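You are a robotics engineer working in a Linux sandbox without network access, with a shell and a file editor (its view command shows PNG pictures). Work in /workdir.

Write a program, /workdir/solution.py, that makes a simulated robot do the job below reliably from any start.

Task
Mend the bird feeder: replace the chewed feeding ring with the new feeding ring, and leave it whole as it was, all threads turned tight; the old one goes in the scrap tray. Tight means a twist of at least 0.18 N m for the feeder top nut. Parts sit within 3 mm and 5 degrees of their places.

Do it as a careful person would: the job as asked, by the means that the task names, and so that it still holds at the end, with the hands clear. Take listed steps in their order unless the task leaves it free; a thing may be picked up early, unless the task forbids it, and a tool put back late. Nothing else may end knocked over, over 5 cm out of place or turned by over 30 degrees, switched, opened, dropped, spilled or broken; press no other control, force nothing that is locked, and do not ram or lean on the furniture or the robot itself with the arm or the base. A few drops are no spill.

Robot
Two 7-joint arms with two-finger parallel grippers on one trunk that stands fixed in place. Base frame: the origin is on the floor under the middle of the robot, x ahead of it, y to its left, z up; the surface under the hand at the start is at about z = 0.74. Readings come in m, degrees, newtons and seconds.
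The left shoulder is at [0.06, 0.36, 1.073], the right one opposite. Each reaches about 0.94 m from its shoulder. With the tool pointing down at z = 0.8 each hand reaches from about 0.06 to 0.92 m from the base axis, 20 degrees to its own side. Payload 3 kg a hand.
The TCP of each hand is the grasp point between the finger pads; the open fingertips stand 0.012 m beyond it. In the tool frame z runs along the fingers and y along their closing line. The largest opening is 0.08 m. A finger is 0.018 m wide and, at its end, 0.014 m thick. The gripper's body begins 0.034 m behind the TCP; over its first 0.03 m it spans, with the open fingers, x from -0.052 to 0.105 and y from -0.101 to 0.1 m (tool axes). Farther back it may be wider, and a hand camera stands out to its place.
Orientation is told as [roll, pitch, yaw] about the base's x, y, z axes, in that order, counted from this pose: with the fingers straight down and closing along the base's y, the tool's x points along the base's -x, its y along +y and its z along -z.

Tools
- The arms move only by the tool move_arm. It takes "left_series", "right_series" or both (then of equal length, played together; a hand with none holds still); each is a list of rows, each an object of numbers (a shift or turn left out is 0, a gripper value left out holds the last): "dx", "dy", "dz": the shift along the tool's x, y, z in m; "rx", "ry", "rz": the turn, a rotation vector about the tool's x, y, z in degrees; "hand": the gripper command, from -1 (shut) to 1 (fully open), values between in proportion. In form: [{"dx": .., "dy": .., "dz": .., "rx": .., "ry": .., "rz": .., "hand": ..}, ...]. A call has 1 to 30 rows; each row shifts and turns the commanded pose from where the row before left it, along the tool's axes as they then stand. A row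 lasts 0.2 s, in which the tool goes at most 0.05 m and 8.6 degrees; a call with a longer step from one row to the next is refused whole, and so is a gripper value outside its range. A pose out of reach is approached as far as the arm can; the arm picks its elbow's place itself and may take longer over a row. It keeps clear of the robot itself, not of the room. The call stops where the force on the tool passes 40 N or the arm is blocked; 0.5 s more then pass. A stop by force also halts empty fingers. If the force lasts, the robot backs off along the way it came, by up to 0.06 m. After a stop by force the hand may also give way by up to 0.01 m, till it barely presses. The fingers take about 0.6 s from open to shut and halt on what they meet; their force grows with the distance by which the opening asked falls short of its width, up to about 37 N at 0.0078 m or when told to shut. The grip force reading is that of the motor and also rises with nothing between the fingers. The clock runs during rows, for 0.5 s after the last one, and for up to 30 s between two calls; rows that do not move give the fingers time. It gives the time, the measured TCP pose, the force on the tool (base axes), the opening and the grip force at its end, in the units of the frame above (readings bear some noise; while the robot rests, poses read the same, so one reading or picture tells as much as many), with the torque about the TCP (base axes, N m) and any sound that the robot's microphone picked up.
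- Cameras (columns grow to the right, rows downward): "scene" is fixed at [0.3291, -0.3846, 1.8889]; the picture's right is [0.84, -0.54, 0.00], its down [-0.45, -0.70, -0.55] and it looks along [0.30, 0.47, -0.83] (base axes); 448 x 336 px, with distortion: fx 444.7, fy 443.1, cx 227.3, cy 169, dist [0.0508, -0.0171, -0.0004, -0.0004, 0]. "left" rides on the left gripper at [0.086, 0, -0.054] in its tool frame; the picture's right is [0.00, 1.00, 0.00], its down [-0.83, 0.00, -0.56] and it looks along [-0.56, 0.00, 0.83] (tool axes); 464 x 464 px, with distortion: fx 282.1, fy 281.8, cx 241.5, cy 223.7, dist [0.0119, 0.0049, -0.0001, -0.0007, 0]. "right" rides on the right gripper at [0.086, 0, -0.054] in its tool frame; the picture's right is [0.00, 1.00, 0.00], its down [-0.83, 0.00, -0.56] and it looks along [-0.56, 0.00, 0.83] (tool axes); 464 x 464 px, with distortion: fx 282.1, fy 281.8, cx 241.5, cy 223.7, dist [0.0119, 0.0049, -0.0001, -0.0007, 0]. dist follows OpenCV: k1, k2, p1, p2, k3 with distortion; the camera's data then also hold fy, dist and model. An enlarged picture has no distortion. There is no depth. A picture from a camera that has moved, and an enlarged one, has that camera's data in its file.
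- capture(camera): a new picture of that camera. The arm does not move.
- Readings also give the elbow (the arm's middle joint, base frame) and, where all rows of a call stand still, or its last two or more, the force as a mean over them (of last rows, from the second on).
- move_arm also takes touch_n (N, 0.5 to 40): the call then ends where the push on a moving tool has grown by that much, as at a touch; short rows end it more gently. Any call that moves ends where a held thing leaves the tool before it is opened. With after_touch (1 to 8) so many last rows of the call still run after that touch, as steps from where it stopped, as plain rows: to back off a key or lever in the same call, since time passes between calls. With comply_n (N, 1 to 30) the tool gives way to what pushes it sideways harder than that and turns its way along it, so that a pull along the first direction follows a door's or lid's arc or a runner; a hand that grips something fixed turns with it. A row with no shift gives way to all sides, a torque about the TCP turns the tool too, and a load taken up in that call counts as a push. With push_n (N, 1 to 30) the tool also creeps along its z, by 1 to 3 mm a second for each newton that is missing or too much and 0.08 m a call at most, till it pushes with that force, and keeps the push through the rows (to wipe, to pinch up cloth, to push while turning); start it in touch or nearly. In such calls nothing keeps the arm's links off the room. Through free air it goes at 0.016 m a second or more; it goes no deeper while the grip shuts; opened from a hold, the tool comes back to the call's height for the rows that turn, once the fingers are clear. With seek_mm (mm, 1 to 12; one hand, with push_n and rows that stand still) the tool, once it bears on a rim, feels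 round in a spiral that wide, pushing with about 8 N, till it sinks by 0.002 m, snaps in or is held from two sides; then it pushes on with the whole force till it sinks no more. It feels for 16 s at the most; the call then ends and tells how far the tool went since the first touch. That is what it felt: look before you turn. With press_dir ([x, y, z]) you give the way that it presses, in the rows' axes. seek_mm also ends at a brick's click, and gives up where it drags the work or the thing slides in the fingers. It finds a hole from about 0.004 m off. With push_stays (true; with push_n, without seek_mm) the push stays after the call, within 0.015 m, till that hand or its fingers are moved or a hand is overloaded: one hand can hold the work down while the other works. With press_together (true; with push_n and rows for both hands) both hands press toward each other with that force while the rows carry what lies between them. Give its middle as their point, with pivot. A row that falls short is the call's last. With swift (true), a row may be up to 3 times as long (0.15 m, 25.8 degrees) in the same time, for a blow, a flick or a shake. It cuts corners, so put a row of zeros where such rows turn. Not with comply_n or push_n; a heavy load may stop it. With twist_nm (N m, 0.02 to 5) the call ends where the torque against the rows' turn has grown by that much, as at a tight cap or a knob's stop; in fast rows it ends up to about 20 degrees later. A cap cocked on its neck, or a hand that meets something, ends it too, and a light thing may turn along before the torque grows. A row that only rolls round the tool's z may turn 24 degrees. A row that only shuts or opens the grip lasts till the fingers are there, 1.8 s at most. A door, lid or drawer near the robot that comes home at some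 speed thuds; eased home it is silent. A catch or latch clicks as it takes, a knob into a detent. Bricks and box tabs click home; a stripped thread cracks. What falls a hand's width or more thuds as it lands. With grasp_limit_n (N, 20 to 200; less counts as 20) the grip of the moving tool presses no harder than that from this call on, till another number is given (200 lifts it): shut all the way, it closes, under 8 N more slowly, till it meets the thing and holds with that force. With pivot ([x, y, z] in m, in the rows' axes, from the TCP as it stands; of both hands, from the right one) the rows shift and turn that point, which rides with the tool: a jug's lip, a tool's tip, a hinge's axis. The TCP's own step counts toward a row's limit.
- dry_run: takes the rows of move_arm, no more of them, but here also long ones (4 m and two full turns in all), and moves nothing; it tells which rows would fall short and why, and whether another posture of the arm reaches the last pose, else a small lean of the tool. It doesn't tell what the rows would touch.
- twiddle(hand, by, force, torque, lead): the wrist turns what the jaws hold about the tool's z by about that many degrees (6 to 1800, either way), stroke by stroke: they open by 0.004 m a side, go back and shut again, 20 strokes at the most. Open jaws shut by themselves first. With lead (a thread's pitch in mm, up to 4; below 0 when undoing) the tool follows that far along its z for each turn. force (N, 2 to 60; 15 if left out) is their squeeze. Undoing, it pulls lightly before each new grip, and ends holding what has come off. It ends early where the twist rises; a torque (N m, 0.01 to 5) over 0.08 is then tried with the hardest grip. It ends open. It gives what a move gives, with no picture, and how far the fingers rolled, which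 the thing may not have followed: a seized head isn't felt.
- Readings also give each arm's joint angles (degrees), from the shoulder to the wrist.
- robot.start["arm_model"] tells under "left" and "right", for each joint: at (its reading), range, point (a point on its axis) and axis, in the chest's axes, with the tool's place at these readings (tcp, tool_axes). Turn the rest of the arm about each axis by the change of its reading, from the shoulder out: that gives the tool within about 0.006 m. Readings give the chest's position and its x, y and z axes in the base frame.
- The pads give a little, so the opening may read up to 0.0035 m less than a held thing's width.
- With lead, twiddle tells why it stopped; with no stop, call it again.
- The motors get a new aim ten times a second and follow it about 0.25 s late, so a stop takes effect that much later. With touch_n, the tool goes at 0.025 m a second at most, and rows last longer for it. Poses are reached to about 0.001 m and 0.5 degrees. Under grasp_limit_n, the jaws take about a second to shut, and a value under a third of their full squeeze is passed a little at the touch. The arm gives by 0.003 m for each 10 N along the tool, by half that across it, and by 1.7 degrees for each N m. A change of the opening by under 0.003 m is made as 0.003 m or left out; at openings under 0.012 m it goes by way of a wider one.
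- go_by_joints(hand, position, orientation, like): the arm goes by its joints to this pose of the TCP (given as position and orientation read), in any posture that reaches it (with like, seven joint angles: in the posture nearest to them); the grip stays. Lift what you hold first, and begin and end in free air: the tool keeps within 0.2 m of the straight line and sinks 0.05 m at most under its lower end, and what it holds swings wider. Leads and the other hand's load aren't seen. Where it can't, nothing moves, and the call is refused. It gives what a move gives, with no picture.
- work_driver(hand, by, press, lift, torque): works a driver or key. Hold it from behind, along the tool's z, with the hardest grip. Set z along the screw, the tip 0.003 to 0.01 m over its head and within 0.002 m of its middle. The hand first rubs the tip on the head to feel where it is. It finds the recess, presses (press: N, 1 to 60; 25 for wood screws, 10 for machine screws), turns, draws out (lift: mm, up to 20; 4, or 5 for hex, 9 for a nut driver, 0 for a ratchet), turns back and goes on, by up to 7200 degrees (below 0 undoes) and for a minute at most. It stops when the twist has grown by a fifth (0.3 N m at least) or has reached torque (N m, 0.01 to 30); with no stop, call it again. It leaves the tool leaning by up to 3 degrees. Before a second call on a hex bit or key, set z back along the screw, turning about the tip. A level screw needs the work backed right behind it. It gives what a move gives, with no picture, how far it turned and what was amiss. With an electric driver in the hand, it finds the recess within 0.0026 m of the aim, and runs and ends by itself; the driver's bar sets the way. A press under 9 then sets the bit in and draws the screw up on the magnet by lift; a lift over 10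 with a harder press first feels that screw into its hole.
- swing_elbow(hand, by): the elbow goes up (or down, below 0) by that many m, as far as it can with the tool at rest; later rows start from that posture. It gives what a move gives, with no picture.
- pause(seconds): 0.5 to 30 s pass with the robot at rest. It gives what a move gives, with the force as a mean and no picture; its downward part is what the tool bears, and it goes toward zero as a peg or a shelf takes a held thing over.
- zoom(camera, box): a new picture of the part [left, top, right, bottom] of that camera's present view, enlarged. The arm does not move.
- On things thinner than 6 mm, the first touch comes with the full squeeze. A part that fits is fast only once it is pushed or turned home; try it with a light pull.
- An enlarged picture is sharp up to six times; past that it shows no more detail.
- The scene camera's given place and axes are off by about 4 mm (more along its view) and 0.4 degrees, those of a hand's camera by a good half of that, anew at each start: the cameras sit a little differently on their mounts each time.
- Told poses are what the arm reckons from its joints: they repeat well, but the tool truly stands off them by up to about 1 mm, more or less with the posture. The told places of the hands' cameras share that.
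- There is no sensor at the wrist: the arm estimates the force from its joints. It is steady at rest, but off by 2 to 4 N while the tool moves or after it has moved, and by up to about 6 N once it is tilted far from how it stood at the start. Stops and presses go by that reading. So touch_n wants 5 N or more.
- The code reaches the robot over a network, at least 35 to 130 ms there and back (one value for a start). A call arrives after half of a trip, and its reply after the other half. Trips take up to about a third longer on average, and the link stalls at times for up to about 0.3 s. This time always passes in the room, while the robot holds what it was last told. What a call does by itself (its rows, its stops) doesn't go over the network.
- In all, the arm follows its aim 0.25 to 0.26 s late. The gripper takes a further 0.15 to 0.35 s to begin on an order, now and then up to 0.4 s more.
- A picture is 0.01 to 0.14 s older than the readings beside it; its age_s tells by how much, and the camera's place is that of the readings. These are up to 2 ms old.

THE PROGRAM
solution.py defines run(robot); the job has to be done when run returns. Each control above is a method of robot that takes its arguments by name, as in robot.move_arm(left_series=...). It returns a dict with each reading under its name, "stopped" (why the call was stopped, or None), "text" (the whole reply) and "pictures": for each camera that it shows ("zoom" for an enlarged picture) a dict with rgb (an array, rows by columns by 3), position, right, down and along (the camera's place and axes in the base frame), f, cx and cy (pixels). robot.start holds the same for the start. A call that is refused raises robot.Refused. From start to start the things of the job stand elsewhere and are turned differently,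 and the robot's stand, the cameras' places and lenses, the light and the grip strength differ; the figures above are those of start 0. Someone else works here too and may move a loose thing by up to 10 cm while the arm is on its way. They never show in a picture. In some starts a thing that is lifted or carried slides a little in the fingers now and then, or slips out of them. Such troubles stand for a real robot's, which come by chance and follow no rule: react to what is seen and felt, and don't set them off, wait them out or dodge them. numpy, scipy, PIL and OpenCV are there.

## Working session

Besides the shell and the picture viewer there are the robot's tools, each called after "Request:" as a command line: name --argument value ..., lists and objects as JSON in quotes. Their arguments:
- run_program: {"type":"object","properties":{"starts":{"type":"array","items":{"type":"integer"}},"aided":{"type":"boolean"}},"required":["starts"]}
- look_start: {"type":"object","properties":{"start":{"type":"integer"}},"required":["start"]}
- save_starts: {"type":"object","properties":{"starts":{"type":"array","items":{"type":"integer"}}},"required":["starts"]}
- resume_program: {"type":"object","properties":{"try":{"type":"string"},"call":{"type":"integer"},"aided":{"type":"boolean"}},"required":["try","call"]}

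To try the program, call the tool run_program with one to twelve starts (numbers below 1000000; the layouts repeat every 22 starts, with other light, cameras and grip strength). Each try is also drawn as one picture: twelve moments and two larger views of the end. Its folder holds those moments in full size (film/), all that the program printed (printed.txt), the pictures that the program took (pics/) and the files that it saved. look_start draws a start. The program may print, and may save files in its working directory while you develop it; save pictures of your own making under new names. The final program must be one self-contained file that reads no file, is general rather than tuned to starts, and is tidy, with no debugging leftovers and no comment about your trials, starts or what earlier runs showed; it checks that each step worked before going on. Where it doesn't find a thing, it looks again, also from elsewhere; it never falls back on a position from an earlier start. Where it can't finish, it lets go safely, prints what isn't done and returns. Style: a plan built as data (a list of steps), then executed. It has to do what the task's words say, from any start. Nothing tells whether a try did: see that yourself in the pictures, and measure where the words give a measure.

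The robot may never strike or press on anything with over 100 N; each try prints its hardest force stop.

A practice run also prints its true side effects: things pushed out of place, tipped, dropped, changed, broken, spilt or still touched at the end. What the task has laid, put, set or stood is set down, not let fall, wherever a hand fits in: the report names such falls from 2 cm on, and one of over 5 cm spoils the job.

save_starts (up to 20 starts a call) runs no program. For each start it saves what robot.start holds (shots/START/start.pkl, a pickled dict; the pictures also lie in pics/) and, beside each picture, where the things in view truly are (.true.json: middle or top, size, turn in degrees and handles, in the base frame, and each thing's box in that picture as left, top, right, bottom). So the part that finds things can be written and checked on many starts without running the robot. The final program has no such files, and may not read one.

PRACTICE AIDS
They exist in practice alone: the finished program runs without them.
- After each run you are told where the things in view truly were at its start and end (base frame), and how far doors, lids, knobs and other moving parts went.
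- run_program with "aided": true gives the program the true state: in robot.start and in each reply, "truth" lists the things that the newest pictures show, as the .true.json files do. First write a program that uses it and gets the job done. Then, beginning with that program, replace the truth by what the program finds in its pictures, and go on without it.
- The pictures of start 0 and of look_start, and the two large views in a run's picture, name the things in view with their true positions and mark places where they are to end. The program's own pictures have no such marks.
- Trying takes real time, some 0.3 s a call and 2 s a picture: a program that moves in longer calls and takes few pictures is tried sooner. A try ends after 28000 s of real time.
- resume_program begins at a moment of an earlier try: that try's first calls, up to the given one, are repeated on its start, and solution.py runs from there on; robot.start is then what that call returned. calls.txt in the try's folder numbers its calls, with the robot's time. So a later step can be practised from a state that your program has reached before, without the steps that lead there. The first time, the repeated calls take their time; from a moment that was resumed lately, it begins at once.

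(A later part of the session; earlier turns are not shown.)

Request:
run_program --starts '[26,27,31,36]' --aided true

```text
start 26: the program ran to its end; ended at 286 s after 170 calls; force stops 0; side effects: none; picture: runs/034_start26/film.png
truly, at the start (base frame, m): bird feeder dish middle [0.62, 0.288, 0.821], turned -168.0 degrees; new feeding ring middle [0.645, 0.223, 0.77], turned -121.0 degrees; seed tube middle [0.62, 0.288, 0.816], turned -168.0 degrees; feeder roof middle [0.62, 0.288, 0.868], turned -168.0 degrees; feeder top nut middle [0.62, 0.288, 0.902], turned -168.0 degrees; chewed feeding ring middle [0.62, 0.288, 0.766], turned -168.0 degrees; feeder scrap top [0.65, -0.33, 0.744], turned -90.0 degrees
truly, at the end (base frame, m): bird feeder dish middle [0.616, 0.265, 0.821], turned -155.0 degrees; new feeding ring middle [0.664, 0.195, 0.775], turned -43.0 degrees; seed tube middle [0.616, 0.264, 0.816], turned -154.0 degrees; tube collar middle [0.481, 0.39, 0.749], turned -168.0 degrees; feeder roof middle [0.5, 0.108, 0.762], turned -169.0 degrees; feeder top nut middle [0.461, 0.29, 0.752], turned -129.0 degrees; chewed feeding ring middle [0.616, 0.264, 0.766], turned -155.0 degrees; feeder scrap top [0.65, -0.33, 0.744], turned -90.0 degrees; bird feeder leaflet middle [0.867, 0.076, 0.873], turned -95.0 degrees; scrap tray middle [0.65, -0.33, 0.755], turned -90.0 degrees
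[170] The feeder is mended and the chewed ring is in the scrap tray.

start 27: the program ran to its end; ended at 371 s after 212 calls; force stops 0; side effects: none; picture: runs/034_start27/film.png
truly, at the start (base frame, m): bird feeder dish middle [0.591, 0.268, 0.823], turned -111.0 degrees; new feeding ring middle [0.586, 0.361, 0.766], turned -100.0 degrees; seed tube middle [0.591, 0.269, 0.818], turned -110.0 degrees; feeder roof middle [0.591, 0.268, 0.87], turned -110.0 degrees; feeder top nut middle [0.591, 0.266, 0.904], turned -111.0 degrees; chewed feeding ring middle [0.59, 0.27, 0.768], turned -110.0 degrees; feeder scrap top [0.65, -0.18, 0.744], turned -90.0 degrees
truly, at the end (base frame, m): bird feeder dish middle [0.579, 0.204, 0.822], turned -134.0 degrees; new feeding ring middle [0.611, 0.292, 0.767], turned -123.0 degrees; seed tube middle [0.579, 0.202, 0.817], turned -137.0 degrees; tube collar middle [0.441, 0.37, 0.749], turned -110.0 degrees; feeder roof middle [0.5, 0.07, 0.762], turned -110.0 degrees; feeder top nut middle [0.441, 0.269, 0.752], turned 35.0 degrees; chewed feeding ring middle [0.579, 0.205, 0.767], turned -136.0 degrees; feeder scrap top [0.65, -0.18, 0.744], turned -90.0 degrees
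[163] Trouble: the new ring slipped out of the fingers.
[205] Trouble: the new ring slipped out of the fingers.
[212] Not done: get the new ring ready.

start 31: the program ran to its end; ended at 294 s after 173 calls; force stops 0; side effects: none; picture: runs/034_start31/film.png
truly, at the start (base frame, m): bird feeder dish middle [0.703, 0.186, 0.822], turned -68.0 degrees; new feeding ring middle [0.676, 0.275, 0.766], turned -90.0 degrees; seed tube middle [0.703, 0.185, 0.817], turned -67.0 degrees; feeder roof middle [0.704, 0.184, 0.869], turned -68.0 degrees; feeder top nut middle [0.704, 0.184, 0.903], turned -68.0 degrees; chewed feeding ring middle [0.703, 0.186, 0.767], turned -67.0 degrees; feeder scrap top [0.75, -0.13, 0.744], turned -90.0 degrees; scrap tray middle [0.75, -0.13, 0.755], turned -90.0 degrees
truly, at the end (base frame, m): bird feeder dish middle [0.655, 0.133, 0.821], turned -4.0 degrees; new feeding ring middle [0.57, 0.147, 0.771], turned -48.0 degrees; seed tube middle [0.656, 0.134, 0.816], turned -3.0 degrees; feeder roof middle [0.599, 0.332, 0.762], turned -3.0 degrees; feeder top nut middle [0.519, 0.05, 0.752], turned 67.0 degrees; chewed feeding ring middle [0.656, 0.133, 0.766], turned -3.0 degrees; feeder scrap top [0.75, -0.13, 0.744], turned -90.0 degrees; scrap tray middle [0.75, -0.13, 0.755], turned -90.0 degrees; bird feeder leaflet middle [0.983, 0.211, 0.873], turned -76.0 degrees
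[173] The feeder is mended and the chewed ring is in the scrap tray.

start 36: the program ran to its end; ended at 299 s after 173 calls; force stops 0; side effects: feeder ring is still touched; picture: runs/034_start36/film.png
truly, at the start (base frame, m): bird feeder dish middle [0.641, 0.379, 0.822], turned -76.0 degrees; new feeding ring middle [0.628, 0.471, 0.766], turned -68.0 degrees; seed tube middle [0.641, 0.379, 0.817], turned -76.0 degrees; feeder roof middle [0.641, 0.378, 0.869], turned -74.0 degrees; feeder top nut middle [0.641, 0.378, 0.903], turned -76.0 degrees; chewed feeding ring middle [0.64, 0.38, 0.768], turned -76.0 degrees; feeder scrap top [0.65, -0.08, 0.744], turned -90.0 degrees; scrap tray middle [0.65, -0.08, 0.755], turned -90.0 degrees
truly, at the end (base frame, m): bird feeder dish middle [0.638, 0.379, 0.821], turned -68.0 degrees; new feeding ring middle [0.633, 0.473, 0.806], turned -85.0 degrees; seed tube middle [0.638, 0.378, 0.816], turned -67.0 degrees; tube collar middle [0.481, 0.49, 0.749], turned -64.0 degrees; feeder roof middle [0.5, 0.209, 0.762], turned -63.0 degrees; feeder top nut middle [0.48, 0.389, 0.752], turned 33.0 degrees; chewed feeding ring middle [0.638, 0.379, 0.766], turned -67.0 degrees; feeder scrap top [0.65, -0.08, 0.744], turned -90.0 degrees; bird feeder leaflet middle [0.937, 0.373, 0.873], turned -80.0 degrees; rack end middle [0.454, -0.8, 0.8], turned -90.0 degrees; rack end middle [0.506, -0.8, 0.8], turned -90.0 degrees
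[58] Trouble: the nut is not between the fingers.
[173] The feeder is mended and the chewed ring is in the scrap tray.
```

```bash
cd /workdir/dev && cat src/30_vision.py src/35_table.py
```

```text
# ---------------------------------------------------------------- pictures

def camera_pose(picture):
    axes = np.column_stack([picture[k] for k in ('right', 'down', 'along')])
    return Pose(np.array(picture['position'], float), Rotation.from_matrix(axes).as_matrix())


def project(lens, local):
    """Pixels of points given in a camera's axes."""
    x, y = np.moveaxis(local[..., :2] / np.maximum(local[..., 2:], 1e-3), -1, 0)
    if lens.get('dist') is not None:
        k1, k2, p1, p2, _ = lens['dist']
        r2 = np.minimum(x * x + y * y, 2.0)
        gain = 1 + k1 * r2 + k2 * r2 * r2
        x, y = (x * gain + 2 * p1 * x * y + p2 * (r2 + 2 * x * x),
                y * gain + 2 * p2 * x * y + p1 * (r2 + 2 * y * y))
    return np.stack([lens['cx'] + lens['f'] * x, lens['cy'] + lens.get('fy', lens['f']) * y], -1)


def sample(image, pixels):
    """The picture's values at pixels of any array shape."""
    flat = pixels.reshape(-1, 2).astype(np.float32)
    padded = np.resize(flat, (len(flat) // 2000 + 1, 2000, 2))
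    values = cv2.remap(image, padded, None, cv2.INTER_LINEAR, borderMode=cv2.BORDER_REPLICATE)
    return values.reshape(-1, *image.shape[2:])[:len(flat)].reshape(*pixels.shape[:-1], *image.shape[2:])


def in_gripper(points, opening):
    """Which points, in the tool's axes, lie in the fingers or the palm."""
    x, y, z = np.moveaxis(points, -1, 0)
    y, back = np.abs(y) - opening / 2, np.maximum(0, -z - 0.006)
    finger = (np.abs(x) < 0.0115 + 0.2 * back) & (z < 0.0135) & (y > 0.0003) & (y < 0.017 + 1.3 * back)
    return finger | ((z < -0.034) & (np.abs(x) < 0.025))


class View:
    """A picture with its camera's pose and, for a hand's camera, the gripper that may be in the way."""

    def __init__(self, picture, mount_error=None, tool=None, opening=0.0):
        self.lens, self.tool, self.opening = picture, tool, opening
        self.told = camera_pose(picture)
        self.camera = self.told.carry(mount_error or upright(0, 0, 0))
        self.rgb = np.ascontiguousarray(picture['rgb'], np.float32)
        self.tone = np.log(cv2.GaussianBlur(self.rgb, (0, 0), 0.8) + 25)
        self.hsv = cv2.cvtColor(cv2.GaussianBlur(self.rgb, (0, 0), 1.0) / 255, cv2.COLOR_RGB2HSV)
        self.fields = {}

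    def pixels(self, points):
        return project(self.lens, self.camera.into(points))

    def scale(self, point):
        """Pixels to the metre at a point."""
        return self.lens['f'] / max(0.03, self.camera.into(point)[2])

    def framed(self, pixels):
        return np.all((pixels > 3) & (pixels < np.array(self.rgb.shape[1::-1]) - 4), axis=-1)

    def unhidden(self, points, things):
        """Which points neither the things nor the gripper hide."""
        rays = points[:, None] + unit(self.camera.p - points)[:, None] * np.arange(0.001, 0.15, 0.0012)[:, None]
        ahead = self.camera.into(rays)[..., 2] > 0
        hit = np.zeros(ahead.shape, bool)
        for shape, pose in things:
            hit |= shape.blocks(pose.into(rays))
        free = ~(hit & ahead).any(1)
        return free & self.past_gripper(points) if self.tool else free

    def past_gripper(self, points):
        reach = np.minimum(np.linalg.norm(points - self.camera.p, axis=1)[:, None], np.arange(0.06, 0.14, 0.003))
        rays = self.camera.p + unit(points - self.camera.p)[:, None] * reach[..., None]
        return ~in_gripper(self.tool.into(rays), self.opening).any(1)

    def is_colour(self, colour):
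        (h0, h1), (s0, s1), (v0, v1) = COLOURS[colour]
        h, s, v = np.moveaxis(self.hsv, -1, 0)
        return (((h - h0) % 360 <= h1 - h0) & (s >= s0) & (s <= s1) & (v >= v0) & (v <= v1)).astype(np.float32)

    def share(self, colour, points, unseen=0):
        """For each row of points, the share of those in the picture that have the colour."""
        pixels = self.pixels(points)
        seen = self.framed(pixels)
        count = seen.sum(-1)
        return np.where(count >= 6, (sample(self.is_colour(colour), pixels) * seen).sum(-1) / (count + 1e-9), unseen)

    def contrast(self, points, others):
        """For each row of points, how much their hue differs from that at a row of others, from 0 to 1."""
        here, there = (np.median(sample(self.tone, self.pixels(p)), axis=1) for p in (points, others))
        gap = np.ptp(here - there, axis=1)
        return gap ** 2 / (gap ** 2 + 0.12 ** 2)

    def edge_field(self, blur):
        """Edge direction (as a doubled angle) times a strength that levels off at 1."""
        blur = round(max(0.3, blur), 1)
        if blur not in self.fields:
            gy, gx = np.gradient(cv2.GaussianBlur(self.tone, (0, 0), blur), axis=(0, 1))
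            xx, yy, xy = (gx * gx).sum(2), (gy * gy).sum(2), (gx * gy).sum(2)
            floor = 4 * np.median(xx + yy) + (0.012 / max(1.0, blur)) ** 2
            self.fields[blur] = np.dstack([xx - yy, 2 * xy]) / (xx + yy + floor)[..., None]
        return self.fields[blur]

    def outline(self, model, others):
        """The visible edge points of placed shapes, and their normals in the picture."""
        points, tangents = [], []
        for shape, pose in model:
            p, t = shape.edges(pose.into(self.camera.p))
            points.append(pose.out(p))
            tangents.append(t @ pose.R.T)
        points, tangents = np.vstack(points), np.vstack(tangents)
        keep = self.unhidden(points, model + others)
        along = unit(self.pixels(points + 1e-4 * tangents) - self.pixels(points))
        return points[keep], along[keep, ::-1] * [1, -1]

    def nearest_edges(self, pixels, normals, reach):
        """For each pixel: how far along its normal the likeliest edge lies, and how clear it is."""
        steps = np.arange(-int(2 * reach) - 3, int(2 * reach) + 4) / 2
        line = pixels[:, None] + normals[:, None] * steps[:, None]
        aside = normals[:, None, ::-1] * [1.5, -1.5]
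        profile = sum(sample(self.tone, line + k * aside) for k in (-1, 0, 1)) / 3
        slope = np.linalg.norm(profile[:, 2:] - profile[:, :-2], axis=2)
        left, mid, right = slope[:, :-2], slope[:, 1:-1], slope[:, 2:]
        steps = steps[2:-2]
        clarity = mid ** 2 / (mid ** 2 + 0.04 ** 2) * ((mid >= left) & (mid > right))
        best = np.arange(len(pixels)), np.argmax(clarity * mid ** 0.3 * np.exp(-(steps / reach) ** 2), axis=1)
        bend = np.minimum(left[best] - 2 * mid[best] + right[best], -1e-9)
        return steps[best[1]] + np.clip((left[best] - right[best]) / bend, -1, 1) / 4, clarity[best]


def placed(group, pose):
    """A group is a list of (shape, height over the group's foot); this gives each shape its pose."""
    return [(shape, pose.shifted(pose.axis * lift)) for shape, lift in group]


def scores(view, group, pose, others, offsets, step):
    """How well edges and colours bear out the group at each offset from a pose: (edges, colours)."""
    model = placed(group, pose)
    points, normals = view.outline(model, others)
    useful = view.framed(view.pixels(points + offsets[::len(offsets) // 30 + 1, None])).any(0)
    keep = np.flatnonzero(useful)[::useful.sum() // 140 + 1]
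    pixels = view.pixels(points[keep] + offsets[:, None])
    nx, ny = normals[keep].T
    field = sample(view.edge_field(0.4 * step * view.scale(pose.p + UP * group[-1][1])), pixels)
    seen = view.framed(pixels)
    agree = (field[..., 0] * (nx * nx - ny * ny) + field[..., 1] * 2 * nx * ny) * seen
    edges = agree.sum(1) / np.maximum(seen.sum(1), max(36, 0.5 * len(keep)))
    colours = np.ones(len(offsets))
    for shape, place in model:
        skin = place.out(shape.skin(shape.radius / 3))
        shows = view.unhidden(skin, model + others)
        if shows.mean() > 0.15 or len(model) == 1:
            skin = skin[shows][::shows.sum() // 40 + 1]
            colours = np.minimum(colours, view.share(shape.colour, skin + offsets[:, None], 1))
    return edges, colours


def fit(views, group, pose, others, slack, reach=0.002, calibrate=False):
    """Slide a group onto the edges in the views.

    slack: how far it may plausibly be off (level, in height, in lean, in yaw; m and degrees).
    With calibrate, the error of the camera's mount is fitted as well. Gives (pose, mount error).
    """
    level, height, lean, yaw = slack
    spread = np.r_[level, level, height, np.radians([lean, lean, yaw]),
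                   np.array([0.003] * 3 + [0.005] * 3) * (1 if calibrate else 1e-6)]
    change = np.zeros(12)
    for shrink in (1, 0.6, 0.35, 0.2, 0.2):
        rows, gaps, clarities, widths = [], [], [], []
        for view in views:
            points, normals = view.outline(placed(group, pose), others)
            keep = view.framed(view.pixels(points))
            points, normals = points[keep], normals[keep]
            if not len(points):
                continue
            pixels, local = view.pixels(points), view.camera.into(points)
            width = max(1.5, reach * shrink * view.scale(points.mean(0)))
            gap, clarity = view.nearest_edges(pixels, normals, width)
            pull = np.column_stack([((project(view.lens, local + 1e-5 * e) - pixels) * normals).sum(1) * 1e5
                                    for e in np.eye(3)])
            world = pull @ view.camera.R.T
            rows.append(np.hstack([world, np.cross(points - pose.p, world), -pull, -np.cross(local, pull)]))
            gaps.append(gap), clarities.append(clarity), widths.append(np.full(len(gap), width))
        if not rows:
            break
        rows, gaps, clarities, widths = np.vstack(rows) * spread, *map(np.concatenate, (gaps, clarities, widths))
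        step = np.zeros(12)
        for soft in (1.0, 0.6, 0.4, 0.3):
            weight = clarities / (1 + ((gaps - rows @ step) / (soft * widths)) ** 2) ** 2 / (0.8 * widths) ** 2
            step = np.linalg.solve(rows.T @ (rows * weight[:, None]) + np.eye(12), rows.T @ (weight * gaps) - change)
        change += step
        step *= spread
        pose = Pose(pose.p + step[:3], spin(step[3:6]) @ pose.R)
        for view in views:
            view.camera = view.camera.carry(Pose(step[6:9], spin(step[9:])))
    return pose, views[0].told.inverse().carry(views[0].camera)


def peaks(offsets, values, apart, count):
    """Indices of the best values that lie some way apart."""
    values, best = values.copy(), []
    while len(best) < count and np.isfinite(values).any():
        best.append(np.argmax(values))
        values[np.linalg.norm(offsets - offsets[best[-1]], axis=1) < apart] = -np.inf
    return best


def agreement(view, group, pose, others):
    """How well edges and colours bear out the group at a pose, each from 0 to 1."""
    return [values[0] for values in scores(view, group, pose, others, np.zeros((1, 3)), 0.0005)]


def locate(view, group, guesses, others, radius, slack):
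    """The pose of the group within a radius of one of the guesses, or None."""
    size = max(shape.radius for shape, _ in group)
    step = min(max(radius / 14, 0.0005), size / 6, 0.006)
    offsets, rough = disc(radius, step), []
    for guess in guesses:
        edges, colours = scores(view, group, guess, others, offsets, step)
        merit = edges + 0.5 * np.minimum(colours, 0.6)
        rough += [(merit[i], guess.shifted(offsets[i])) for i in peaks(offsets, merit, size / 2, 2)]
    rough.sort(key=first, reverse=True)
    best, best_merit = None, 0
    for merit, pose in rough[:3]:
        if merit < max(0.2, rough[0][0] - 0.15):
            break
        fine = max(step / 3, 0.0004)
        offsets = disc(5 * fine, fine)
        pose = pose.shifted(offsets[np.argmax(scores(view, group, pose, others, offsets, fine)[0])])
        pose = fit([view], group, pose, others, slack, min(0.002, size / 4))[0]
        edges, colours = agreement(view, group, pose, others)
        NOTE('locate', view, group, pose, others, edges, colours)
        merit = edges + 0.5 * min(colours, 0.6)
        if edges > group[0][0].least_edges and colours > 0.25 and merit > best_merit:
            best, best_merit = pose, merit
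    return best


def likely_spots(view, shape, spots):
    """At which of the spots something of the shape's colour stands out, best with bare wood round it."""
    inside = spots[:, None] + disc(0.8 * shape.radius, shape.radius / 3) + UP * shape.height / 2
    outside = spots[:, None] + around(shape.radius + 0.03, 0.0, np.arange(24) * np.pi / 12)
    merit = view.share(shape.colour, inside) ** 0.5 * view.share('wood', outside) * view.contrast(inside, outside)
    return [spots[i] for i in peaks(spots, merit, 0.06, 5) if merit[i] > 0.12]


def sift(mask, how, size):
    return cv2.morphologyEx(mask.astype(np.uint8), how, cv2.getStructuringElement(cv2.MORPH_ELLIPSE, (size, size)))


def patches(mask, least):
    """The connected patches of a mask that have at least so many cells."""
    count, labels, stats, _ = cv2.connectedComponentsWithStats(mask, connectivity=4)
    return [(labels == k).astype(np.uint8) for k in range(1, count) if stats[k, cv2.CC_STAT_AREA] >= least]


def hull(mask):
    return cv2.fillConvexPoly(np.zeros_like(mask), cv2.convexHull(cv2.findNonZero(mask)), 1)


class Table:
    """A map of the bare table top, and of whatever unknown things stand on it."""
    CELL, CORNER, CELLS = 0.005, np.array([0.2, -0.75]), (200, 310)
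    TALL = 0.28

    def __init__(self, level, views, things):
        self.level = level
        spots = lattice(*(np.arange(n) * self.CELL + c for n, c in zip(self.CELLS, self.CORNER)), [level])
        # Floor and wall can pass for pale wood, so only full colour counts for the table's extent.
        top = hull(max(patches(self.wood(spots, views, things, 0.6), 1), key=np.sum))
        bare = self.wood(spots, views, things, 0.35) & top
        unknown = np.zeros_like(top)
        for patch in patches(sift(top > bare, cv2.MORPH_OPEN, 11), 1):
            unknown |= hull(patch)
        self.to_edge = cv2.distanceTransform(np.uint8(bare > unknown), cv2.DIST_L2, 5) * self.CELL
        self.to_unknown = np.minimum(cv2.distanceTransform(1 - unknown, cv2.DIST_L2, 5), 200) * self.CELL
        self.top = top

    def wood(self, spots, views, things, fullness):
        """The cells that lie under a known thing or show as wood, in a large patch, in one of the views."""
        found = np.zeros(len(spots), bool)
        for view in views:
            mask, saturation = view.is_colour('wood') > 0, view.hsv[..., 1]
            mask &= saturation > fullness * np.percentile(np.append(saturation[mask], 0), 75)
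            mask = sum(patches(sift(mask, cv2.MORPH_OPEN, 5), 0.04 * mask.size), np.zeros(mask.shape, np.float32))
            for shape, pose in things:
                outline = np.clip(view.pixels(pose.out(shape.skin(0.01))), -2000, 2000).astype(np.int32)
                cv2.fillConvexPoly(mask, cv2.convexHull(outline), 0)
            pixels = view.pixels(spots)
            found |= view.framed(pixels) & (view.camera.into(spots)[:, 2] > 0.05) & (sample(mask, pixels) > 0.5)
        for shape, pose in things:
            found |= np.linalg.norm((spots - pose.p)[:, :2], axis=1) < shape.radius + 0.015
        return sift(sift(found.reshape(self.CELLS), cv2.MORPH_CLOSE, 7), cv2.MORPH_OPEN, 21)

    def spots(self, every):
        """Points on the table top, in every so many cells."""
        cells = np.argwhere(self.top[::every, ::every]) * every
        return np.column_stack([cells * self.CELL + self.CORNER, np.full(len(cells), self.level)])

    def cell(self, points):
        return tuple(np.clip(np.round((points[:, :2] - self.CORNER) / self.CELL), 0, np.array(self.CELLS) - 1)
                     .astype(int).T)

    def room(self, points):
        """How far points are from the nearest end of the bare top."""
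        return self.to_edge[self.cell(points)]

    def distance(self, points):
        """How far points are from the unknown things, which are taken to be tall."""
        return np.hypot(self.to_unknown[self.cell(points)], np.maximum(0, points[:, 2] - self.level - self.TALL))
```

```bash
cd /workdir/dev && cat src/40_arms.py src/45_grips.py
```

```text
# ---------------------------------------------------------------- arms and hands

def tool_axes(yaw, tilt=0.0):
    """Fingers down, then tilted with the camera going up, then turned about the vertical (degrees)."""
    return spin(UP * np.radians(yaw)) @ spin([0, np.radians(tilt), 0]) @ FINGERS_DOWN


def yaw_of(R, near):
    return near + (np.degrees(np.arctan2(-R[0, 1], R[1, 1])) - near + 180) % 360 - 180


class Stance(namedtuple('Stance', 'pose yaw')):
    """A pose of the tool, and its yaw counted through whole turns of the wrist."""

    def shifted(self, by):
        return Stance(self.pose.shifted(by), self.yaw)

    @property
    def standoff(self):
        """From where the open hand looks at a part and comes in to this stance."""
        return self.shifted(UP * 0.06 - self.pose.axis * [0.035, 0.035, 0])

    def toward(self, goal, share):
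        """Part of the way to another stance. The wrist turns before it tilts, and rises before it turns back."""
        a, b = (spin(-UP * np.radians(s.yaw)) @ s.pose.R for s in (self, goal))
        eased = share ** 2 if b[2, 2] > a[2, 2] else 1 - (1 - share) ** 2
        yaw = self.yaw + share * (goal.yaw - self.yaw)
        R = spin(UP * np.radians(yaw)) @ a @ spin(eased * Rotation.from_matrix(a.T @ b).as_rotvec())
        return Stance(Pose(self.pose.p + share * (goal.pose.p - self.pose.p), R), yaw)


def plain(x, y, z, yaw=0.0, tilt=0.0):
    return Stance(Pose(np.array([x, y, z], float), tool_axes(yaw, tilt)), yaw)


class Grip(namedtuple('Grip', 'tilt held width')):
    """A way to hold a part: the tool's tilt, the part's pose in the tool's axes, and the width held."""

    @staticmethod
    def standing(tilt, height, back, width):
        """With the tool's point that high over an upright part's foot, and that far behind its axis."""
        return Grip(tilt, Pose(np.array([back, 0, height]), tool_axes(0, tilt)).inverse(), width)

    def misfit(self, part, yaw):
        """The turn (a rotation vector) that the tool at that yaw needs to match the lean of the part."""
        axis = tool_axes(yaw, self.tilt) @ self.held.axis
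        return unit(np.cross(axis, part.axis) + 1e-9) * angle(axis, part.axis)

    def stance(self, part, yaw):
        """The tool's stance when it holds the part at that pose."""
        R = spin(np.radians(self.misfit(part, yaw))) @ tool_axes(yaw, self.tilt)
        return Stance(Pose(part.p - R @ self.held.p, R), yaw_of(R, yaw))

    def like(self, other):
        return angle(self.held.axis, other.held.axis) < 12 and np.linalg.norm(self.held.p - other.held.p) < 0.008


def box(xs, ys, zs):
    points = lattice(*(np.linspace(lo, hi, int((hi - lo) / 0.02) + 2) for lo, hi in (xs, ys, zs)))
    return points[np.any((points == points.min(0)) | (points == points.max(0)), axis=1)]


PALM = np.vstack([box((-0.021, 0.021), (-0.102, 0.102), (-0.107, -0.036)),
                  box((-0.052, -0.028), (-0.02, 0.02), (-0.085, -0.049)),
                  box((0.072, 0.109), (-0.013, 0.013), (-0.087, -0.053)),
                  *(around(0.048, z, CIRCLE) for z in np.arange(-0.11, -0.25, -0.03))])
BALL = unit(box((-0.01, 0.015), (-0.01, 0.015), (-0.01, 0.015)) - 0.0025)


def hand_points(opening):
    finger = np.vstack([box((-0.009, 0.009), (0, 0.014), (-0.008, 0.012)),
                        box((-0.011, 0.011), (0.008, 0.027), (-0.036, -0.025))]) + [0, opening / 2, 0]
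    return np.vstack([PALM, finger, finger * [1, -1, 1]])


class Arm:
    """The arm's joint model, to tell what it can reach."""

    def __init__(self, start, name):
        model = start['arm_model'][name]
        chest = Pose(np.array(start['chest position']), np.array(start['chest axes']).T)
        self.zero = np.radians(model['at'])
        self.low, self.high = np.radians(model['range']).T
        self.points, self.axes = chest.out(model['point']), unit(np.array(model['axis']) @ chest.R.T)
        self.tool = chest.carry(Pose(np.array(model['tcp']), Rotation.from_matrix(model['tool_axes']).as_matrix().T))
        self.home = Stance(self.tool, yaw_of(self.tool.R, 0))

    def forward(self, angles):
        frame, points, axes = upright(0, 0, 0), [], []
        for point, axis, R in zip(self.points, self.axes, spin(self.axes * (angles - self.zero)[:, None])):
            points.append(frame.out(point)), axes.append(frame.R @ axis)
            frame = frame.carry(Pose(point - R @ point, R))
        return frame.carry(self.tool), np.array(points), np.array(axes)

    def may_reach(self, point):
        """A quick test that a point on the table lies comfortably within the arm's range."""
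        return 0.38 < np.linalg.norm((point - self.points[0])[:2]) < 0.73

    def reach(self, stance):
        """(Least room to a joint limit in degrees, points on the wrist and forearm), or None if out of reach."""
        angles, middle, half = self.zero, (self.low + self.high) / 2, (self.high - self.low) / 2
        for k in range(1, 33):
            goal = self.home.toward(stance, min(1, k / 16)).pose
            tool, points, axes = self.forward(angles)
            error = np.r_[goal.p - tool.p, 0.3 * Rotation.from_matrix(goal.R @ tool.R.T).as_rotvec()]
            jacobian = np.vstack([np.cross(axes, tool.p - points).T, 0.3 * axes.T])
            inverse = jacobian.T @ np.linalg.inv(jacobian @ jacobian.T + 3e-4 * np.eye(6))
            ease = (np.eye(7) - inverse @ jacobian) @ (-0.3 * ((angles - middle) / half) ** 5) * (k < 26)
            angles = np.clip(angles + np.clip(inverse @ error + ease, -0.5, 0.5), self.low, self.high)
        if np.linalg.norm(error) > 0.001:
            return None
        room = np.degrees(np.minimum(angles - self.low, self.high - angles).min())
        forearm = points[4] + np.array([0, 0.25, 0.5])[:, None] * (points[3] - points[4])
        centres = np.vstack([forearm, points[4] + 0.06 * axes[5], points[4] - 0.06 * axes[5]])
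        return room, (centres[:, None] + 0.065 * BALL).reshape(-1, 3)


class Dropped(Trouble):
    """The part has left the fingers."""


class Hand:
    """One hand: its moves, its camera and what it holds."""

    def __init__(self, robot, name):
        self.robot, self.name, self.side = robot, name, 1 if name == 'left' else -1
        self.arm = Arm(robot.start, name)
        self.part = self.grip = self.mount_error = None
        self.aim = self.arm.home
        self.read(robot.start)
        self.aim = self.stance
        self.lens = robot.start['pictures'][name]
        self.mount = self.pose.inverse().carry(camera_pose(self.lens))

    def read(self, reply):
        R = Rotation.from_euler('xyz', reply[self.name + '_orientation'], degrees=True).as_matrix() @ FINGERS_DOWN
        self.pose = Pose(np.array(reply[self.name + '_position']), R)
        self.stance = Stance(self.pose, yaw_of(R, self.aim.yaw))
        self.opening = reply[self.name + '_gripper_width']
        self.force = np.array(reply[self.name + '_contact_force'])
        self.torque = np.array(reply[self.name + '_wrist_torque'])
        self.roll = reply[self.name + '_joint angles'][6]

    @property
    def load(self):
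        """The pose of the part that the hand holds."""
        return self.pose.carry(self.grip.held)

    def points(self):
        """Points on the hand and on what it holds, in the tool's axes."""
        load = [self.grip.held.out(SHAPES[self.part].skin(0.015))] if self.part else []
        return np.vstack([hand_points(self.opening), *load])

    def play(self, rows, end, **options):
        """Run rows that lead to a stance. True if a touch or a twist, as asked for, ended them early."""
        start, roll = self.stance.yaw, self.roll
        reply = self.robot.move_arm(**{self.name + '_series': rows}, **options)
        stopped, self.aim = reply['stopped'] or '', end
        self.read(reply)
        if stopped:
            self.stance = Stance(self.pose, yaw_of(self.pose.R, start + self.roll - roll))
        NOTE('move', self, reply, options)
        askew = np.degrees(Rotation.from_matrix(end.pose.R.T @ self.pose.R).magnitude())
        short = np.linalg.norm(end.pose.p - self.pose.p)
        if stopped or short > 0.002 or askew > 1.5:
            self.aim = self.stance
        if self.part and ('left the tool' in stopped or self.opening < 0.6 * self.grip.width):
            raise Dropped(f'the {self.part} slipped out of the fingers')
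        if stopped and not options:
            raise Trouble(f'the {self.name} arm was stopped: {stopped}')
        if not stopped and 'push_n' not in options and (short > 0.015 or askew > 10):
            raise Trouble(f'the {self.name} arm does not reach')
        return bool(stopped)

    def go(self, *stances, step=0.04, turn=8.0, **options):
        """Move through stances in steps of that size (m, degrees). True if stopped by a touch or a twist."""
        way = [self.aim]
        for goal in stances:
            start, count = way[-1], 1
            while True:
                leg = [start.toward(goal, k / count) for k in range(count + 1)]
                moves = [self.row(a, b) for a, b in zip(leg, leg[1:])]
                excess = max(max(np.linalg.norm(m[:3]) / step, np.linalg.norm(m[3:]) / turn) for m in moves)
                excess = max(excess, abs(goal.yaw - start.yaw) / count / turn)
                if excess <= 1.001:
                    break
                count = max(count + 1, int(count * excess))
            way += leg[1:]
        way.append(way[-1])
        for index in range(0, len(way) - 1, 30):
            part = way[index:index + 31]
            rows = [dict(zip(('dx', 'dy', 'dz', 'rx', 'ry', 'rz'), self.row(a, b).tolist()))
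                    for a, b in zip(part, part[1:])]
            if self.play(rows, part[-1], **options):
                return True
        return False

    @staticmethod
    def row(a, b):
        move = a.pose.inverse().carry(b.pose)
        return np.r_[move.p, Rotation.from_matrix(move.R).as_rotvec(degrees=True)]

    def corrected(self, goal):
        """The stance to aim for so that the tool, which lags its aim a little, comes to the goal."""
        return Stance(Pose(goal.pose.p + self.aim.pose.p - self.pose.p,
                           self.aim.pose.R @ self.pose.R.T @ goal.pose.R), goal.yaw)

    def settle(self, goal, within):
        """Come to a stance closely, from just above, since the joints stick in very small moves."""
        self.go(goal, step=0.02)
        for _ in range(4):
            miss = goal.pose.p - self.pose.p
            askew = np.degrees(Rotation.from_matrix(goal.pose.R.T @ self.pose.R).magnitude())
            if np.linalg.norm(miss[:2]) <= within and abs(miss[2]) < 0.0015 and askew < 0.7:
                return
            aim = self.corrected(goal)
            self.go(aim.shifted(UP * 0.006), aim, step=0.003)
        if np.linalg.norm(goal.pose.p - self.pose.p) > 0.004:
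            raise Trouble(f'the {self.name} arm does not reach')

    def roll_to(self, yaw, rise=0.0, turn=22.0, **options):
        """Turn about the fingers' own axis, rising along it meanwhile."""
        by = yaw - self.aim.yaw
        count = int(abs(by) / turn) + 1
        rows = [{'rz': -by / count, 'dz': -rise / count}] * count
        end = self.aim.pose.carry(Pose(-UP * rise, spin(-UP * np.radians(by))))
        return self.play(rows, Stance(end, yaw), **options)

    def feel_in(self, direction):
        """Press the part, which bears on a rim, that way and feel round for the opening."""
        self.play([{}] * 3, self.aim, push_n=7, seek_mm=3, press_dir=(direction @ self.pose.R).tolist())
        self.aim = self.stance

    def open(self, width=0.08):
        self.part = None
        self.play([{'hand': float(min(1, width / 0.04 - 1))}], self.aim)

    def shut(self, part, grip):
        self.play([{'hand': -1}], self.aim)
        if abs(self.opening - grip.width) > 0.004:
            raise Trouble(f'the fingers did not get the {part}')
        self.part, self.grip = part, grip

    def look(self, points=None):
        """A picture of the hand's camera, enlarged on the points if there are any."""
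        if points is None:
            picture = self.robot.capture(camera=self.name)['pictures'][self.name]
        else:
            size = np.array(self.lens['rgb'].shape[1::-1])
            pixels = project(self.lens, self.pose.carry(self.mount).into(points))
            half = np.clip(np.ptp(pixels, axis=0).max() / 2 + 10, size.min() / 12, size.min() / 2)
            centre = np.clip((pixels.min(0) + pixels.max(0)) / 2, half, size - half)
            frame = [int(v) for v in (*(centre - half), *(centre + half))]
            picture = self.robot.zoom(camera=self.name, box=frame)['pictures']['zoom']
        return View(picture, self.mount_error, self.pose, self.opening)


# ---------------------------------------------------------------- grips

# The rod stands too tall for a hand over the rings and the tube, so these are held from the side.
GRIPS = {
    'nut': Grip.standing(0, 0.014, 0, 0.0255),
    'roof': Grip.standing(0, 0.0365, 0, 0.0245),
    'collar': Grip.standing(0, 0.0195, 0, 0.0525),
    'tube': Grip.standing(65, 0.063, 0.0035, 0.047),
    'old ring': Grip.standing(65, 0.036, 0.0035, 0.0555),
    'new ring': Grip.standing(65, 0.036, 0.0035, 0.0555),
}
RING_FROM_ABOVE = Grip.standing(0, 0.026, 0, 0.0555)
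# Where along its axis a loose part is taken when its usual grip cannot be had.
WAIST = {'nut': 0.012, 'roof': 0.0365, 'collar': 0.014, 'tube': 0.055, 'old ring': 0.028, 'new ring': 0.028}


def landing(name, grip):
    """How to put down a part held like that so that it stands, or else comes nearest to standing.

    Gives (the degrees by which it falls short of that, a grip whose part is the spot on the table).
    """
    shape, hand, options = SHAPES[name], hand_points(grip.width + 0.014), []
    corners = grip.held.out(shape.corners())
    for tilt in range(-25, 66):
        R = tool_axes(0, tilt)
        lean, foot, lowest = angle(R @ grip.held.axis, UP), np.min(corners @ R[2]), np.min(hand @ R[2])
        rest = 0 if lean < 25 else 90 if abs(lean - 90) < 10 else 180
        spot = R @ grip.held.out(UP * shape.height / 2) * [1, 1, 0] + UP * min(foot, lowest)
        cost = rest + abs(lean - rest) + 4000 * max(0, foot - lowest)
        options.append((cost, Grip(tilt, Pose(-spot, R).inverse(), grip.width)))
    return min(options, key=first)


def any_grips(name):
    """Grips across a loose part, however it lies, with those first after which it can be stood up."""
    shape, width, grips = SHAPES[name], GRIPS[name].width, []
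    for lean, tilt in itertools.product((0, -90, 90, 180), (0, -25, 25, 48, 65)):
        part = shape.resting(lean)
        waist = part.out(UP * WAIST[name])
        for rise in np.arange(0, 0.005 if lean % 180 else shape.height - waist[2] + 0.003, 0.001):
            tool = Pose(waist + UP * rise, tool_axes(0, tilt))
            hand = tool.out(hand_points(width + 0.01))
            if hand[:, 2].min() > 0.002 and shape.distance(part.into(hand)).min() > 0:
                grips.append(Grip(tilt, tool.inverse().carry(part), width))
                break
    return sorted(grips, key=lambda grip: round(landing(name, grip)[0] / 20))
```

```bash
cd /workdir/dev && cat src/50_bench.py
```

```text
# ---------------------------------------------------------------- the bench: what is where

LOOKOUTS = [(0.42, 0.42), (0.62, 0.40), (0.60, 0.14), (0.42, 0.16)]
REST = (0.36, 0.46)
# From where a part is seen all round: yaws to choose from, tilt, height over the part's middle.
SIDES = [((-100, -130, -70), 0, 0.135), ((-10, -35, 15), 0, 0.095), ((75, 50, 95), 0, 0.095), ((110, 90, 70), 50, 0.125)]
# How far a guess may be off, as `fit` takes it.
STANDING, FALLEN = (0.01, 0.003, 1.5, 10), (0.01, 0.005, 8, 8)
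CLOSE_UP, IN_HAND = (0.003, 0.002, 1.0, 3), (0.003, 0.003, 2.5, 1)

Approach = namedtuple('Approach', 'merit hand grip stance')


class Bench:
    """Finds the things, keeps track of them, and plans where hands and parts have room."""

    def __init__(self, robot):
        self.robot = robot
        self.hands = [Hand(robot, 'left'), Hand(robot, 'right')]
        self.level, self.table = 0.74, None
        self.stack = ['dish', 'rod', 'old ring', 'tube', 'collar', 'roof', 'nut']
        self.at = {}

    # -- what is known

    def things(self, without=()):
        poses = {**self.at, **{hand.part: hand.load for hand in self.hands if hand.part}}
        return [(SHAPES[name], pose) for name, pose in poses.items() if name not in without]

    def seat(self, name):
        dish = self.at['dish']
        return Pose(dish.out(UP * SEAT[name]), dish.R)

    def middle(self, name, pose=None):
        return (pose or self.at[name]).out(UP * SHAPES[name].height / 2)

    def members(self, name):
        return list(self.stack) if name == 'dish' else [name]

    def group(self, name):
        if name != 'dish':
            return [(SHAPES[name], 0.0)]
        shown = [n for n in self.stack if n in ('dish', 'rod') or n in self.stack[-2:]]
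        return [(SHAPES[n], self.at['dish'].into(self.at[n].p)[2] if n in self.at else SEAT[n]) for n in shown]

    def note(self, name, pose):
        """Record where a thing was seen; the dish takes its stack along. Gives how far it is from the record."""
        if pose.lean < 0.8:
            pose = Pose(pose.p, spin(UP * np.arctan2(pose.R[1, 0], pose.R[0, 0])))
        old = self.at.get(name)
        if name == 'dish':
            for n in self.stack[1:]:
                self.at[n] = pose.carry(old.inverse().carry(self.at[n]) if old else upright(0, 0, SEAT[n]))
        self.at[name] = pose
        return np.linalg.norm(pose.p - old.p) if old else np.inf

    # -- looking

    def lookout(self, hand, x, y):
        self.travel(hand, plain(x, y * hand.side, self.level + 0.32))
        return hand.look()

    def scene(self):
        return View(self.robot.capture(camera='scene')['pictures']['scene'])

    def guesses(self, name, points, lean=180):
        """The poses, up to a lean, that a thing may have on the table under one of the points."""
        rests = [rest for rest in SHAPES[name].rests() if rest.lean <= lean + 1]
        return [rest.shifted([x, y, self.level]) for x, y, _ in points for rest in rests]

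    def spot_in(self, view, name, lean=180):
        """Look for a thing anywhere on the table. Gives (how clearly it shows, its pose), or None."""
        group, others, spots = self.group(name), self.things(self.members(name)), self.table.spots(2)
        if name in self.at:
            spots = likely_spots(view, SHAPES[name], spots[self.table.distance(spots) > 0]) + [self.middle(name)]
        else:
            spots = likely_spots(view, SHAPES[name], spots)
        poses = [locate(view, group, self.guesses(name, spots, lean), others, 0.05, STANDING)]
        if name in GRIPS and name in self.at:
            poses.append(locate(view, group, [self.seat(name)], others, 0.006, STANDING))
        rival = self.at.get({'dish': 'tray', 'tray': 'dish'}.get(name))
        poses = [pose for pose in poses if pose and not (rival and np.linalg.norm(pose.p - rival.p) < 0.1)]
        return max(((agreement(view, group, pose, others)[0], pose) for pose in poses), key=first, default=None)

    def support(self, name, pose, sightings):
        """How clearly the sightings, taken together, show a thing at that place."""
        apart = [np.linalg.norm(self.middle(name, other) - self.middle(name, pose)) for _, other in sightings]
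        return sum((clarity - 0.2) * max(0, 1 - (d / 0.03) ** 2) for (clarity, _), d in zip(sightings, apart))

    def survey(self):
        """Find the feeder, the new ring and the tray, and map the table."""
        views = []
        for hand in self.hands:
            hand.go(hand.stance.shifted(UP * max(0, self.level + 0.3 - hand.pose.p[2])))
        for hand in self.hands[::-1]:
            self.clear_for(hand)
            views += [self.lookout(hand, *spot) for spot in LOOKOUTS]
        self.rest(self.hands[0])
        self.table, scene = Table(self.level, views, []), self.scene()
        for name in ('dish', 'new ring', 'tray'):
            for lean in (0, 180):
                sightings = [s for s in (self.spot_in(view, name, lean) for view in [*views, scene]) if s]
                if any(self.support(name, pose, sightings) > 0.6 for _, pose in sightings):
                    break
            if not sightings:
                raise Trouble(f'the {name} is nowhere to be seen')
            self.note(name, max(sightings, key=lambda s: self.support(name, s[1], sightings))[1])
            NOTE('found', self, name, len(sightings), round(self.support(name, self.at[name], sightings), 2))
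        self.table = Table(self.level, views, self.things())
        NOTE('map', self)
        self.hands.sort(key=lambda h: -h.side * (self.at['dish'].p[1] + self.at['new ring'].p[1]))

    def search(self, hand, name):
        """Find a thing that is not where it was. Clear sightings are followed up at once, faint ones at the end."""
        last, faint = self.at[name], []
        for view in self.views_for(hand, self.middle(name)):
            sighting = self.spot_in(view, name)
            NOTE('sighted', self, name, sighting)
            if sighting:
                clarity, pose = sighting
                faint.append((clarity - max(0, np.linalg.norm((pose.p - last.p)[:2]) - 0.15), pose))
                if self.support(name, pose, faint) > 0.4 and self.confirm(hand, name, faint.pop()[1]):
                    return
        if not any(self.confirm(hand, name, pose) for _, pose in sorted(faint, key=first, reverse=True)[:3]):
            raise Trouble(f'the {name} is nowhere to be seen')

    def confirm(self, hand, name, pose):
        """Go and see whether a thing is at a pose, and if so, record it."""
        last = self.at[name]
        self.note(name, pose)
        if name in GRIPS:
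            found = any(self.examine(h, name) for h in self.hands if not h.part)
        else:
            for stance in self.viewpoints(hand, pose.p, 0.26)[:1]:
                self.clear_for(hand)
                self.travel(hand, stance)
            found = self.close_up(hand, name, 0.02) is not None
        if not found:
            self.note(name, last)
        return found

    def views_for(self, hand, point):
        """Ever more views: from here, from over the point, from the lookouts, and from the scene camera."""
        yield hand.look()
        for stance in self.viewpoints(hand, point, 0.26)[::4][:2]:
            self.clear_for(hand)
            self.travel(hand, stance)
            yield hand.look()
        for other in sorted(self.hands, key=lambda h: -h.side * point[1]):
            if not other.part:
                for x, y in sorted(LOOKOUTS, key=lambda s: np.hypot(point[0] - s[0], point[1] - s[1] * other.side)):
                    self.clear_for(other)
                    yield self.lookout(other, x, y)
            self.rest(other)
        yield self.scene()

    def viewpoints(self, hand, point, height):
        """Stances at a height over the table from which the camera looks down on a point, the handiest first."""
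        tilt = hand.grip.tilt if hand.part else 0
        yaws = sorted(self.yaws(hand, tilt)[::2], key=lambda yaw: abs(yaw - hand.aim.yaw))
        stances = [plain(*point[:2], self.level + height, yaw, tilt) for yaw in yaws]
        stances = [s.shifted(s.pose.R[:, 0] * [-0.03, -0.03, 0]) for s in stances]
        return [s for s in stances if self.can_stand(hand, s)]

    def close_up(self, hand, name, radius=0.008):
        """Measure a thing where it is thought to be. Gives how far off it was, or None if it is not there."""
        guess, group = self.at[name], self.group(name)
        view = hand.look(np.vstack([pose.out(shape.skin(0.01)) for shape, pose in placed(group, guess)]))
        pose = locate(view, group, [guess], self.things(self.members(name)), radius, CLOSE_UP)
        NOTE('seen', self, name, pose)
        return self.note(name, pose) if pose else None

    def inspect(self, hand):
        """Measure how the part sits in the fingers. Gives its pose."""
        name = hand.part
        view = hand.look(np.vstack([hand.load.out(SHAPES[name].skin(0.01)) - UP * sag for sag in (0, 0.005)]))
        for sags, tilts in (((-0.002, 0, 0.002, 0.005), (0,)), (np.arange(-0.006, 0.02, 0.003), (-16, -8, 0, 8, 16))):
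            guesses = [hand.pose.carry(Pose(np.zeros(3), spin([0, np.radians(tilt), 0]))).carry(hand.grip.held)
                       .shifted(-UP * sag) for sag in sags for tilt in tilts]
            pose = locate(view, self.group(name), guesses, self.things([name]), 0.004, IN_HAND)
            NOTE('held', self, hand, pose)
            if pose:
                hand.grip = hand.grip._replace(held=hand.pose.inverse().carry(pose))
                return pose
        raise Trouble(f'the {name} does not show between the fingers')

    def views_round(self, hand, name):
        """Close views of a part from several sides; none if the hand cannot get to enough of them."""
        middle, stances = self.middle(name), []
        inward = unit((hand.arm.points[0] - middle) * [1, 1, 0])
        for yaws, tilt, height in SIDES:
            choice = [plain(*middle + UP * (height + rise) + inward * back, yaw * hand.side, tilt)
                      for back, rise, yaw in itertools.product((0, 0.05, 0.1), (0, 0.06), yaws)]
            choice = (s.shifted(s.pose.axis * [-0.08, -0.08, 0]) for s in choice)
            stances += itertools.islice((s for s in choice if self.can_stand(hand, s)), 1)
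        if len(stances) < 3:
            return []
        self.clear_for(hand)
        views = []
        for stance in stances:
            self.travel(hand, stance)
            views.append(hand.look(middle + around(SHAPES[name].size + 0.02, 0.0, CIRCLE)))
        return views

    def examine(self, hand, name):
        """Measure a part from several sides. False if it is not there.

        The first time, this also tells how the hand's camera really sits on its mount.
        """
        shape, group, others, mounted = SHAPES[name], self.group(name), self.things([name]), name in self.stack
        views, slack = self.views_round(hand, name), STANDING if mounted else FALLEN
        guesses = [self.at[name].shifted(UP * lift) for lift in (-0.008, -0.004, 0, 0.004, 0.008)]
        guesses += [] if mounted else self.guesses(name, [self.middle(name)])
        seen = [p for p in (locate(view, group, guesses, others, 0.025, slack) for view in views) if p]
        if len(seen) < 2:
            return False
        middle, results = np.median([self.middle(name, p) for p in seen], axis=0), []
        leans = [p.R for p in seen] + [p.R * [1, -1, -1] for p in seen if 180 in shape.leans and not mounted]
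        for k, R in enumerate(leans):
            if all(angle(R[:, 2], other[:, 2]) > 10 for other in leans[:k]):
                pose, trial = Pose(middle - R[:, 2] * shape.height / 2, R), [copy.copy(view) for view in views]
                for reach in (0.01, 0.005, 0.002):
                    pose, error = fit(trial, group, pose, others, slack, min(reach, shape.radius / 3), not hand.mount_error)
                results.append((np.sort([agreement(view, group, pose, others)[0] for view in trial]), pose, error))
        clarities, pose, error = max(results, key=lambda result: result[0].mean())
        NOTE('examined', self, name, hand, results, pose, error, views)
        if clarities[-3] < 0.4:
            return False
        hand.mount_error = error
        if mounted:
            self.note('dish', pose.carry(self.at[name].inverse()).carry(self.at['dish']))
        else:
            self.note(name, pose)
            if pose.lean < 35 and np.linalg.norm(self.at['dish'].into(self.middle(name))[:2]) < 0.02:
                self.stack.append(name)
        return True

    def measure_feeder(self):
        if not self.examine(self.hands[0], 'roof'):
            self.search(self.hands[0], 'dish')
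            raise Trouble('the feeder is not where it was')
        dish = self.at['dish']
        self.level = self.table.level = dish.p[2] - SHAPES['dish'].resting(dish.lean).p[2]

    # -- room to move

    def gap(self, points, without=()):
        """How near points come to the known things."""
        return min([0.06] + [shape.distance(pose.into(points)).min() for shape, pose in self.things(without)
                             if np.linalg.norm(points[:, :2] - pose.p[:2], axis=1).min() < shape.radius + 0.1])

    def clearance(self, points, without=()):
        return min(self.gap(points, without), self.table.distance(points).min())

    def rest(self, hand):
        if np.linalg.norm(hand.pose.p[:2] - np.array(REST) * [1, hand.side]) > 0.03:
            yaw, tilt = (110 * hand.side, hand.grip.tilt) if hand.part and hand.grip.tilt > 45 else (0, 0)
            self.travel(hand, plain(REST[0], REST[1] * hand.side, self.level + 0.3, yaw, tilt))

    def clear_for(self, hand):
        for other in self.hands:
            if other is not hand:
                self.rest(other)

    def travel(self, hand, goal):
        """Go to a stance, over the known things on the way and round the unknown ones."""
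        points = hand.points()
        for detour in (0, 0.04, 0.08, 0.12):
            route = [hand.aim, *[hand.aim.toward(goal, 0.5).shifted([-detour, 0, 0])] * (detour > 0), goal]
            poses = [a.toward(b, k / 14).pose for a, b in zip(route, route[1:]) for k in range(15)]
            room = [self.table.distance(pose.out(points)).min() if self.table else 1 for pose in poses]
            if min(room) > min(0.025, room[0], room[-1]) - 0.006:
                break
        way = np.vstack([pose.out(points) - UP * pose.p[2] for pose in poses])
        height = max(min(hand.aim.pose.p[2], goal.pose.p[2]), self.level + 0.02 - way[:, 2].min())
        while height < self.level + 0.3 and self.gap(way + UP * height, [hand.part]) < 0.025:
            height += 0.01
        route = [s.shifted(UP * max(0, height - s.pose.p[2])) for s in route] + [goal]
        hand.go(*(b for a, b in zip([hand.aim, *route], route) if np.abs(hand.row(a, b)).max() > 1e-6),
                step=0.035 if hand.part else 0.045)

    def yaws(self, hand, tilt):
        return np.arange(80, 150, 10) * hand.side if tilt > 45 else np.arange(-180, 100, 15)

    def in_reach(self, hand, stance, above):
        """Whether the arm gets to a stance with room for its wrist, and to a height above it."""
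        reach = hand.arm.reach(stance)
        return bool(reach and reach[0] > 8 and reach[1][:, 2].min() > self.level + 0.015
                    and self.clearance(reach[1], [hand.part]) > 0.005 and hand.arm.reach(stance.shifted(UP * above)))

    def can_stand(self, hand, stance):
        """Whether the hand, with what it holds, can stand there in the free."""
        return (self.clearance(stance.pose.out(hand.points()), [hand.part]) > 0.015
                and self.in_reach(hand, stance, max(0.02, self.level + 0.26 - stance.pose.p[2])))

    def approach(self, hands, grip, pose, without, room=0.006, holding=False, also=None):
        """The best way for one of the hands to have a part at a pose in that grip (and pass a test), or None."""
        points, options = hand_points(grip.width + 0.014 if holding else 0.08), []
        for rank, hand in enumerate(hands):
            for yaw in self.yaws(hand, grip.tilt):
                if np.linalg.norm(grip.misfit(pose, yaw)) > 35:
                    continue
                stance = grip.stance(pose, yaw)
                gap = min(self.clearance(s.pose.out(points), without) for s in (stance, stance.standoff))
                liked = 110 * hand.side if grip.tilt > 45 else 0
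                if gap >= room and (holding or stance.pose.out(points)[:, 2].min() > self.level - 0.0005):
                    merit = min(gap, 0.03) - 0.0001 * abs(yaw - liked) - 0.02 * rank
                    options.append(Approach(merit, hand, grip, stance))
        for option in sorted(options, key=lambda o: -o.merit):
            above = max(0.1, self.level + 0.24 - option.stance.pose.p[2])
            if self.in_reach(option.hand, option.stance, above) and (not also or also(option.stance.yaw)):
                return option
        return None

    def lanes(self, name):
        """The room that hand and wrist will need to hold the rings and the tube from the side, as points."""
        hand, lanes = self.hands[0], [np.array([[0, 0, 9.0]])]
        needs = [('new ring', self.seat('new ring'), self.stack)] * ('new ring' not in self.stack)
        needs += [(n, self.at[n], [n]) for n in ('new ring', 'tube') if n != name and n not in self.stack]
        for part, pose, without in needs:
            way = self.approach([hand], GRIPS[part], pose, [*without, name])
            if way:
                lanes += [s.pose.out(hand_points(0.08)) for s in (way.stance, way.stance.standoff)]
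                lanes.append(hand.arm.reach(way.stance)[1])
        return np.vstack(lanes)

    def parking(self, hand, near, taker, avoid=()):
        """A free spot on the table, near a point, for the hand's part. The taker, a hand and a grip, gets at it there."""
        name = hand.part
        shape, lanes, spots = SHAPES[name], self.lanes(name), self.table.spots(4)
        short, grip = landing(name, hand.grip)
        room = self.table.room(spots)
        for thing, pose in self.things([name]):
            room = np.minimum(room, np.linalg.norm((spots - pose.p)[:, :2], axis=1) - thing.radius)
        for spot in avoid:
            room = np.minimum(room, np.linalg.norm(spots - spot, axis=1) - 0.03)
        room -= shape.radius if short < 45 else shape.size + 0.01
        cost = np.linalg.norm((spots - near)[:, :2], axis=1) - 2 * np.minimum(room, 0.06)
        for margin, keep_clear in ((0.025, lanes), (0.012, lanes), (0.012, lanes[:1])):
            for spot in spots[room > margin][np.argsort(cost[room > margin])]:
                pose = upright(*spot)
                if (hand.arm.may_reach(spot) and taker[0].arm.may_reach(spot)
                        and shape.distance(pose.into(keep_clear)).min() > margin
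                        and self.approach([hand], grip, pose, [name], margin, holding=True)
                        and self.approach([taker[0]], taker[1], pose, [name], margin)):
                    return pose
        raise Trouble(f'there is no free spot for the {name}')
```

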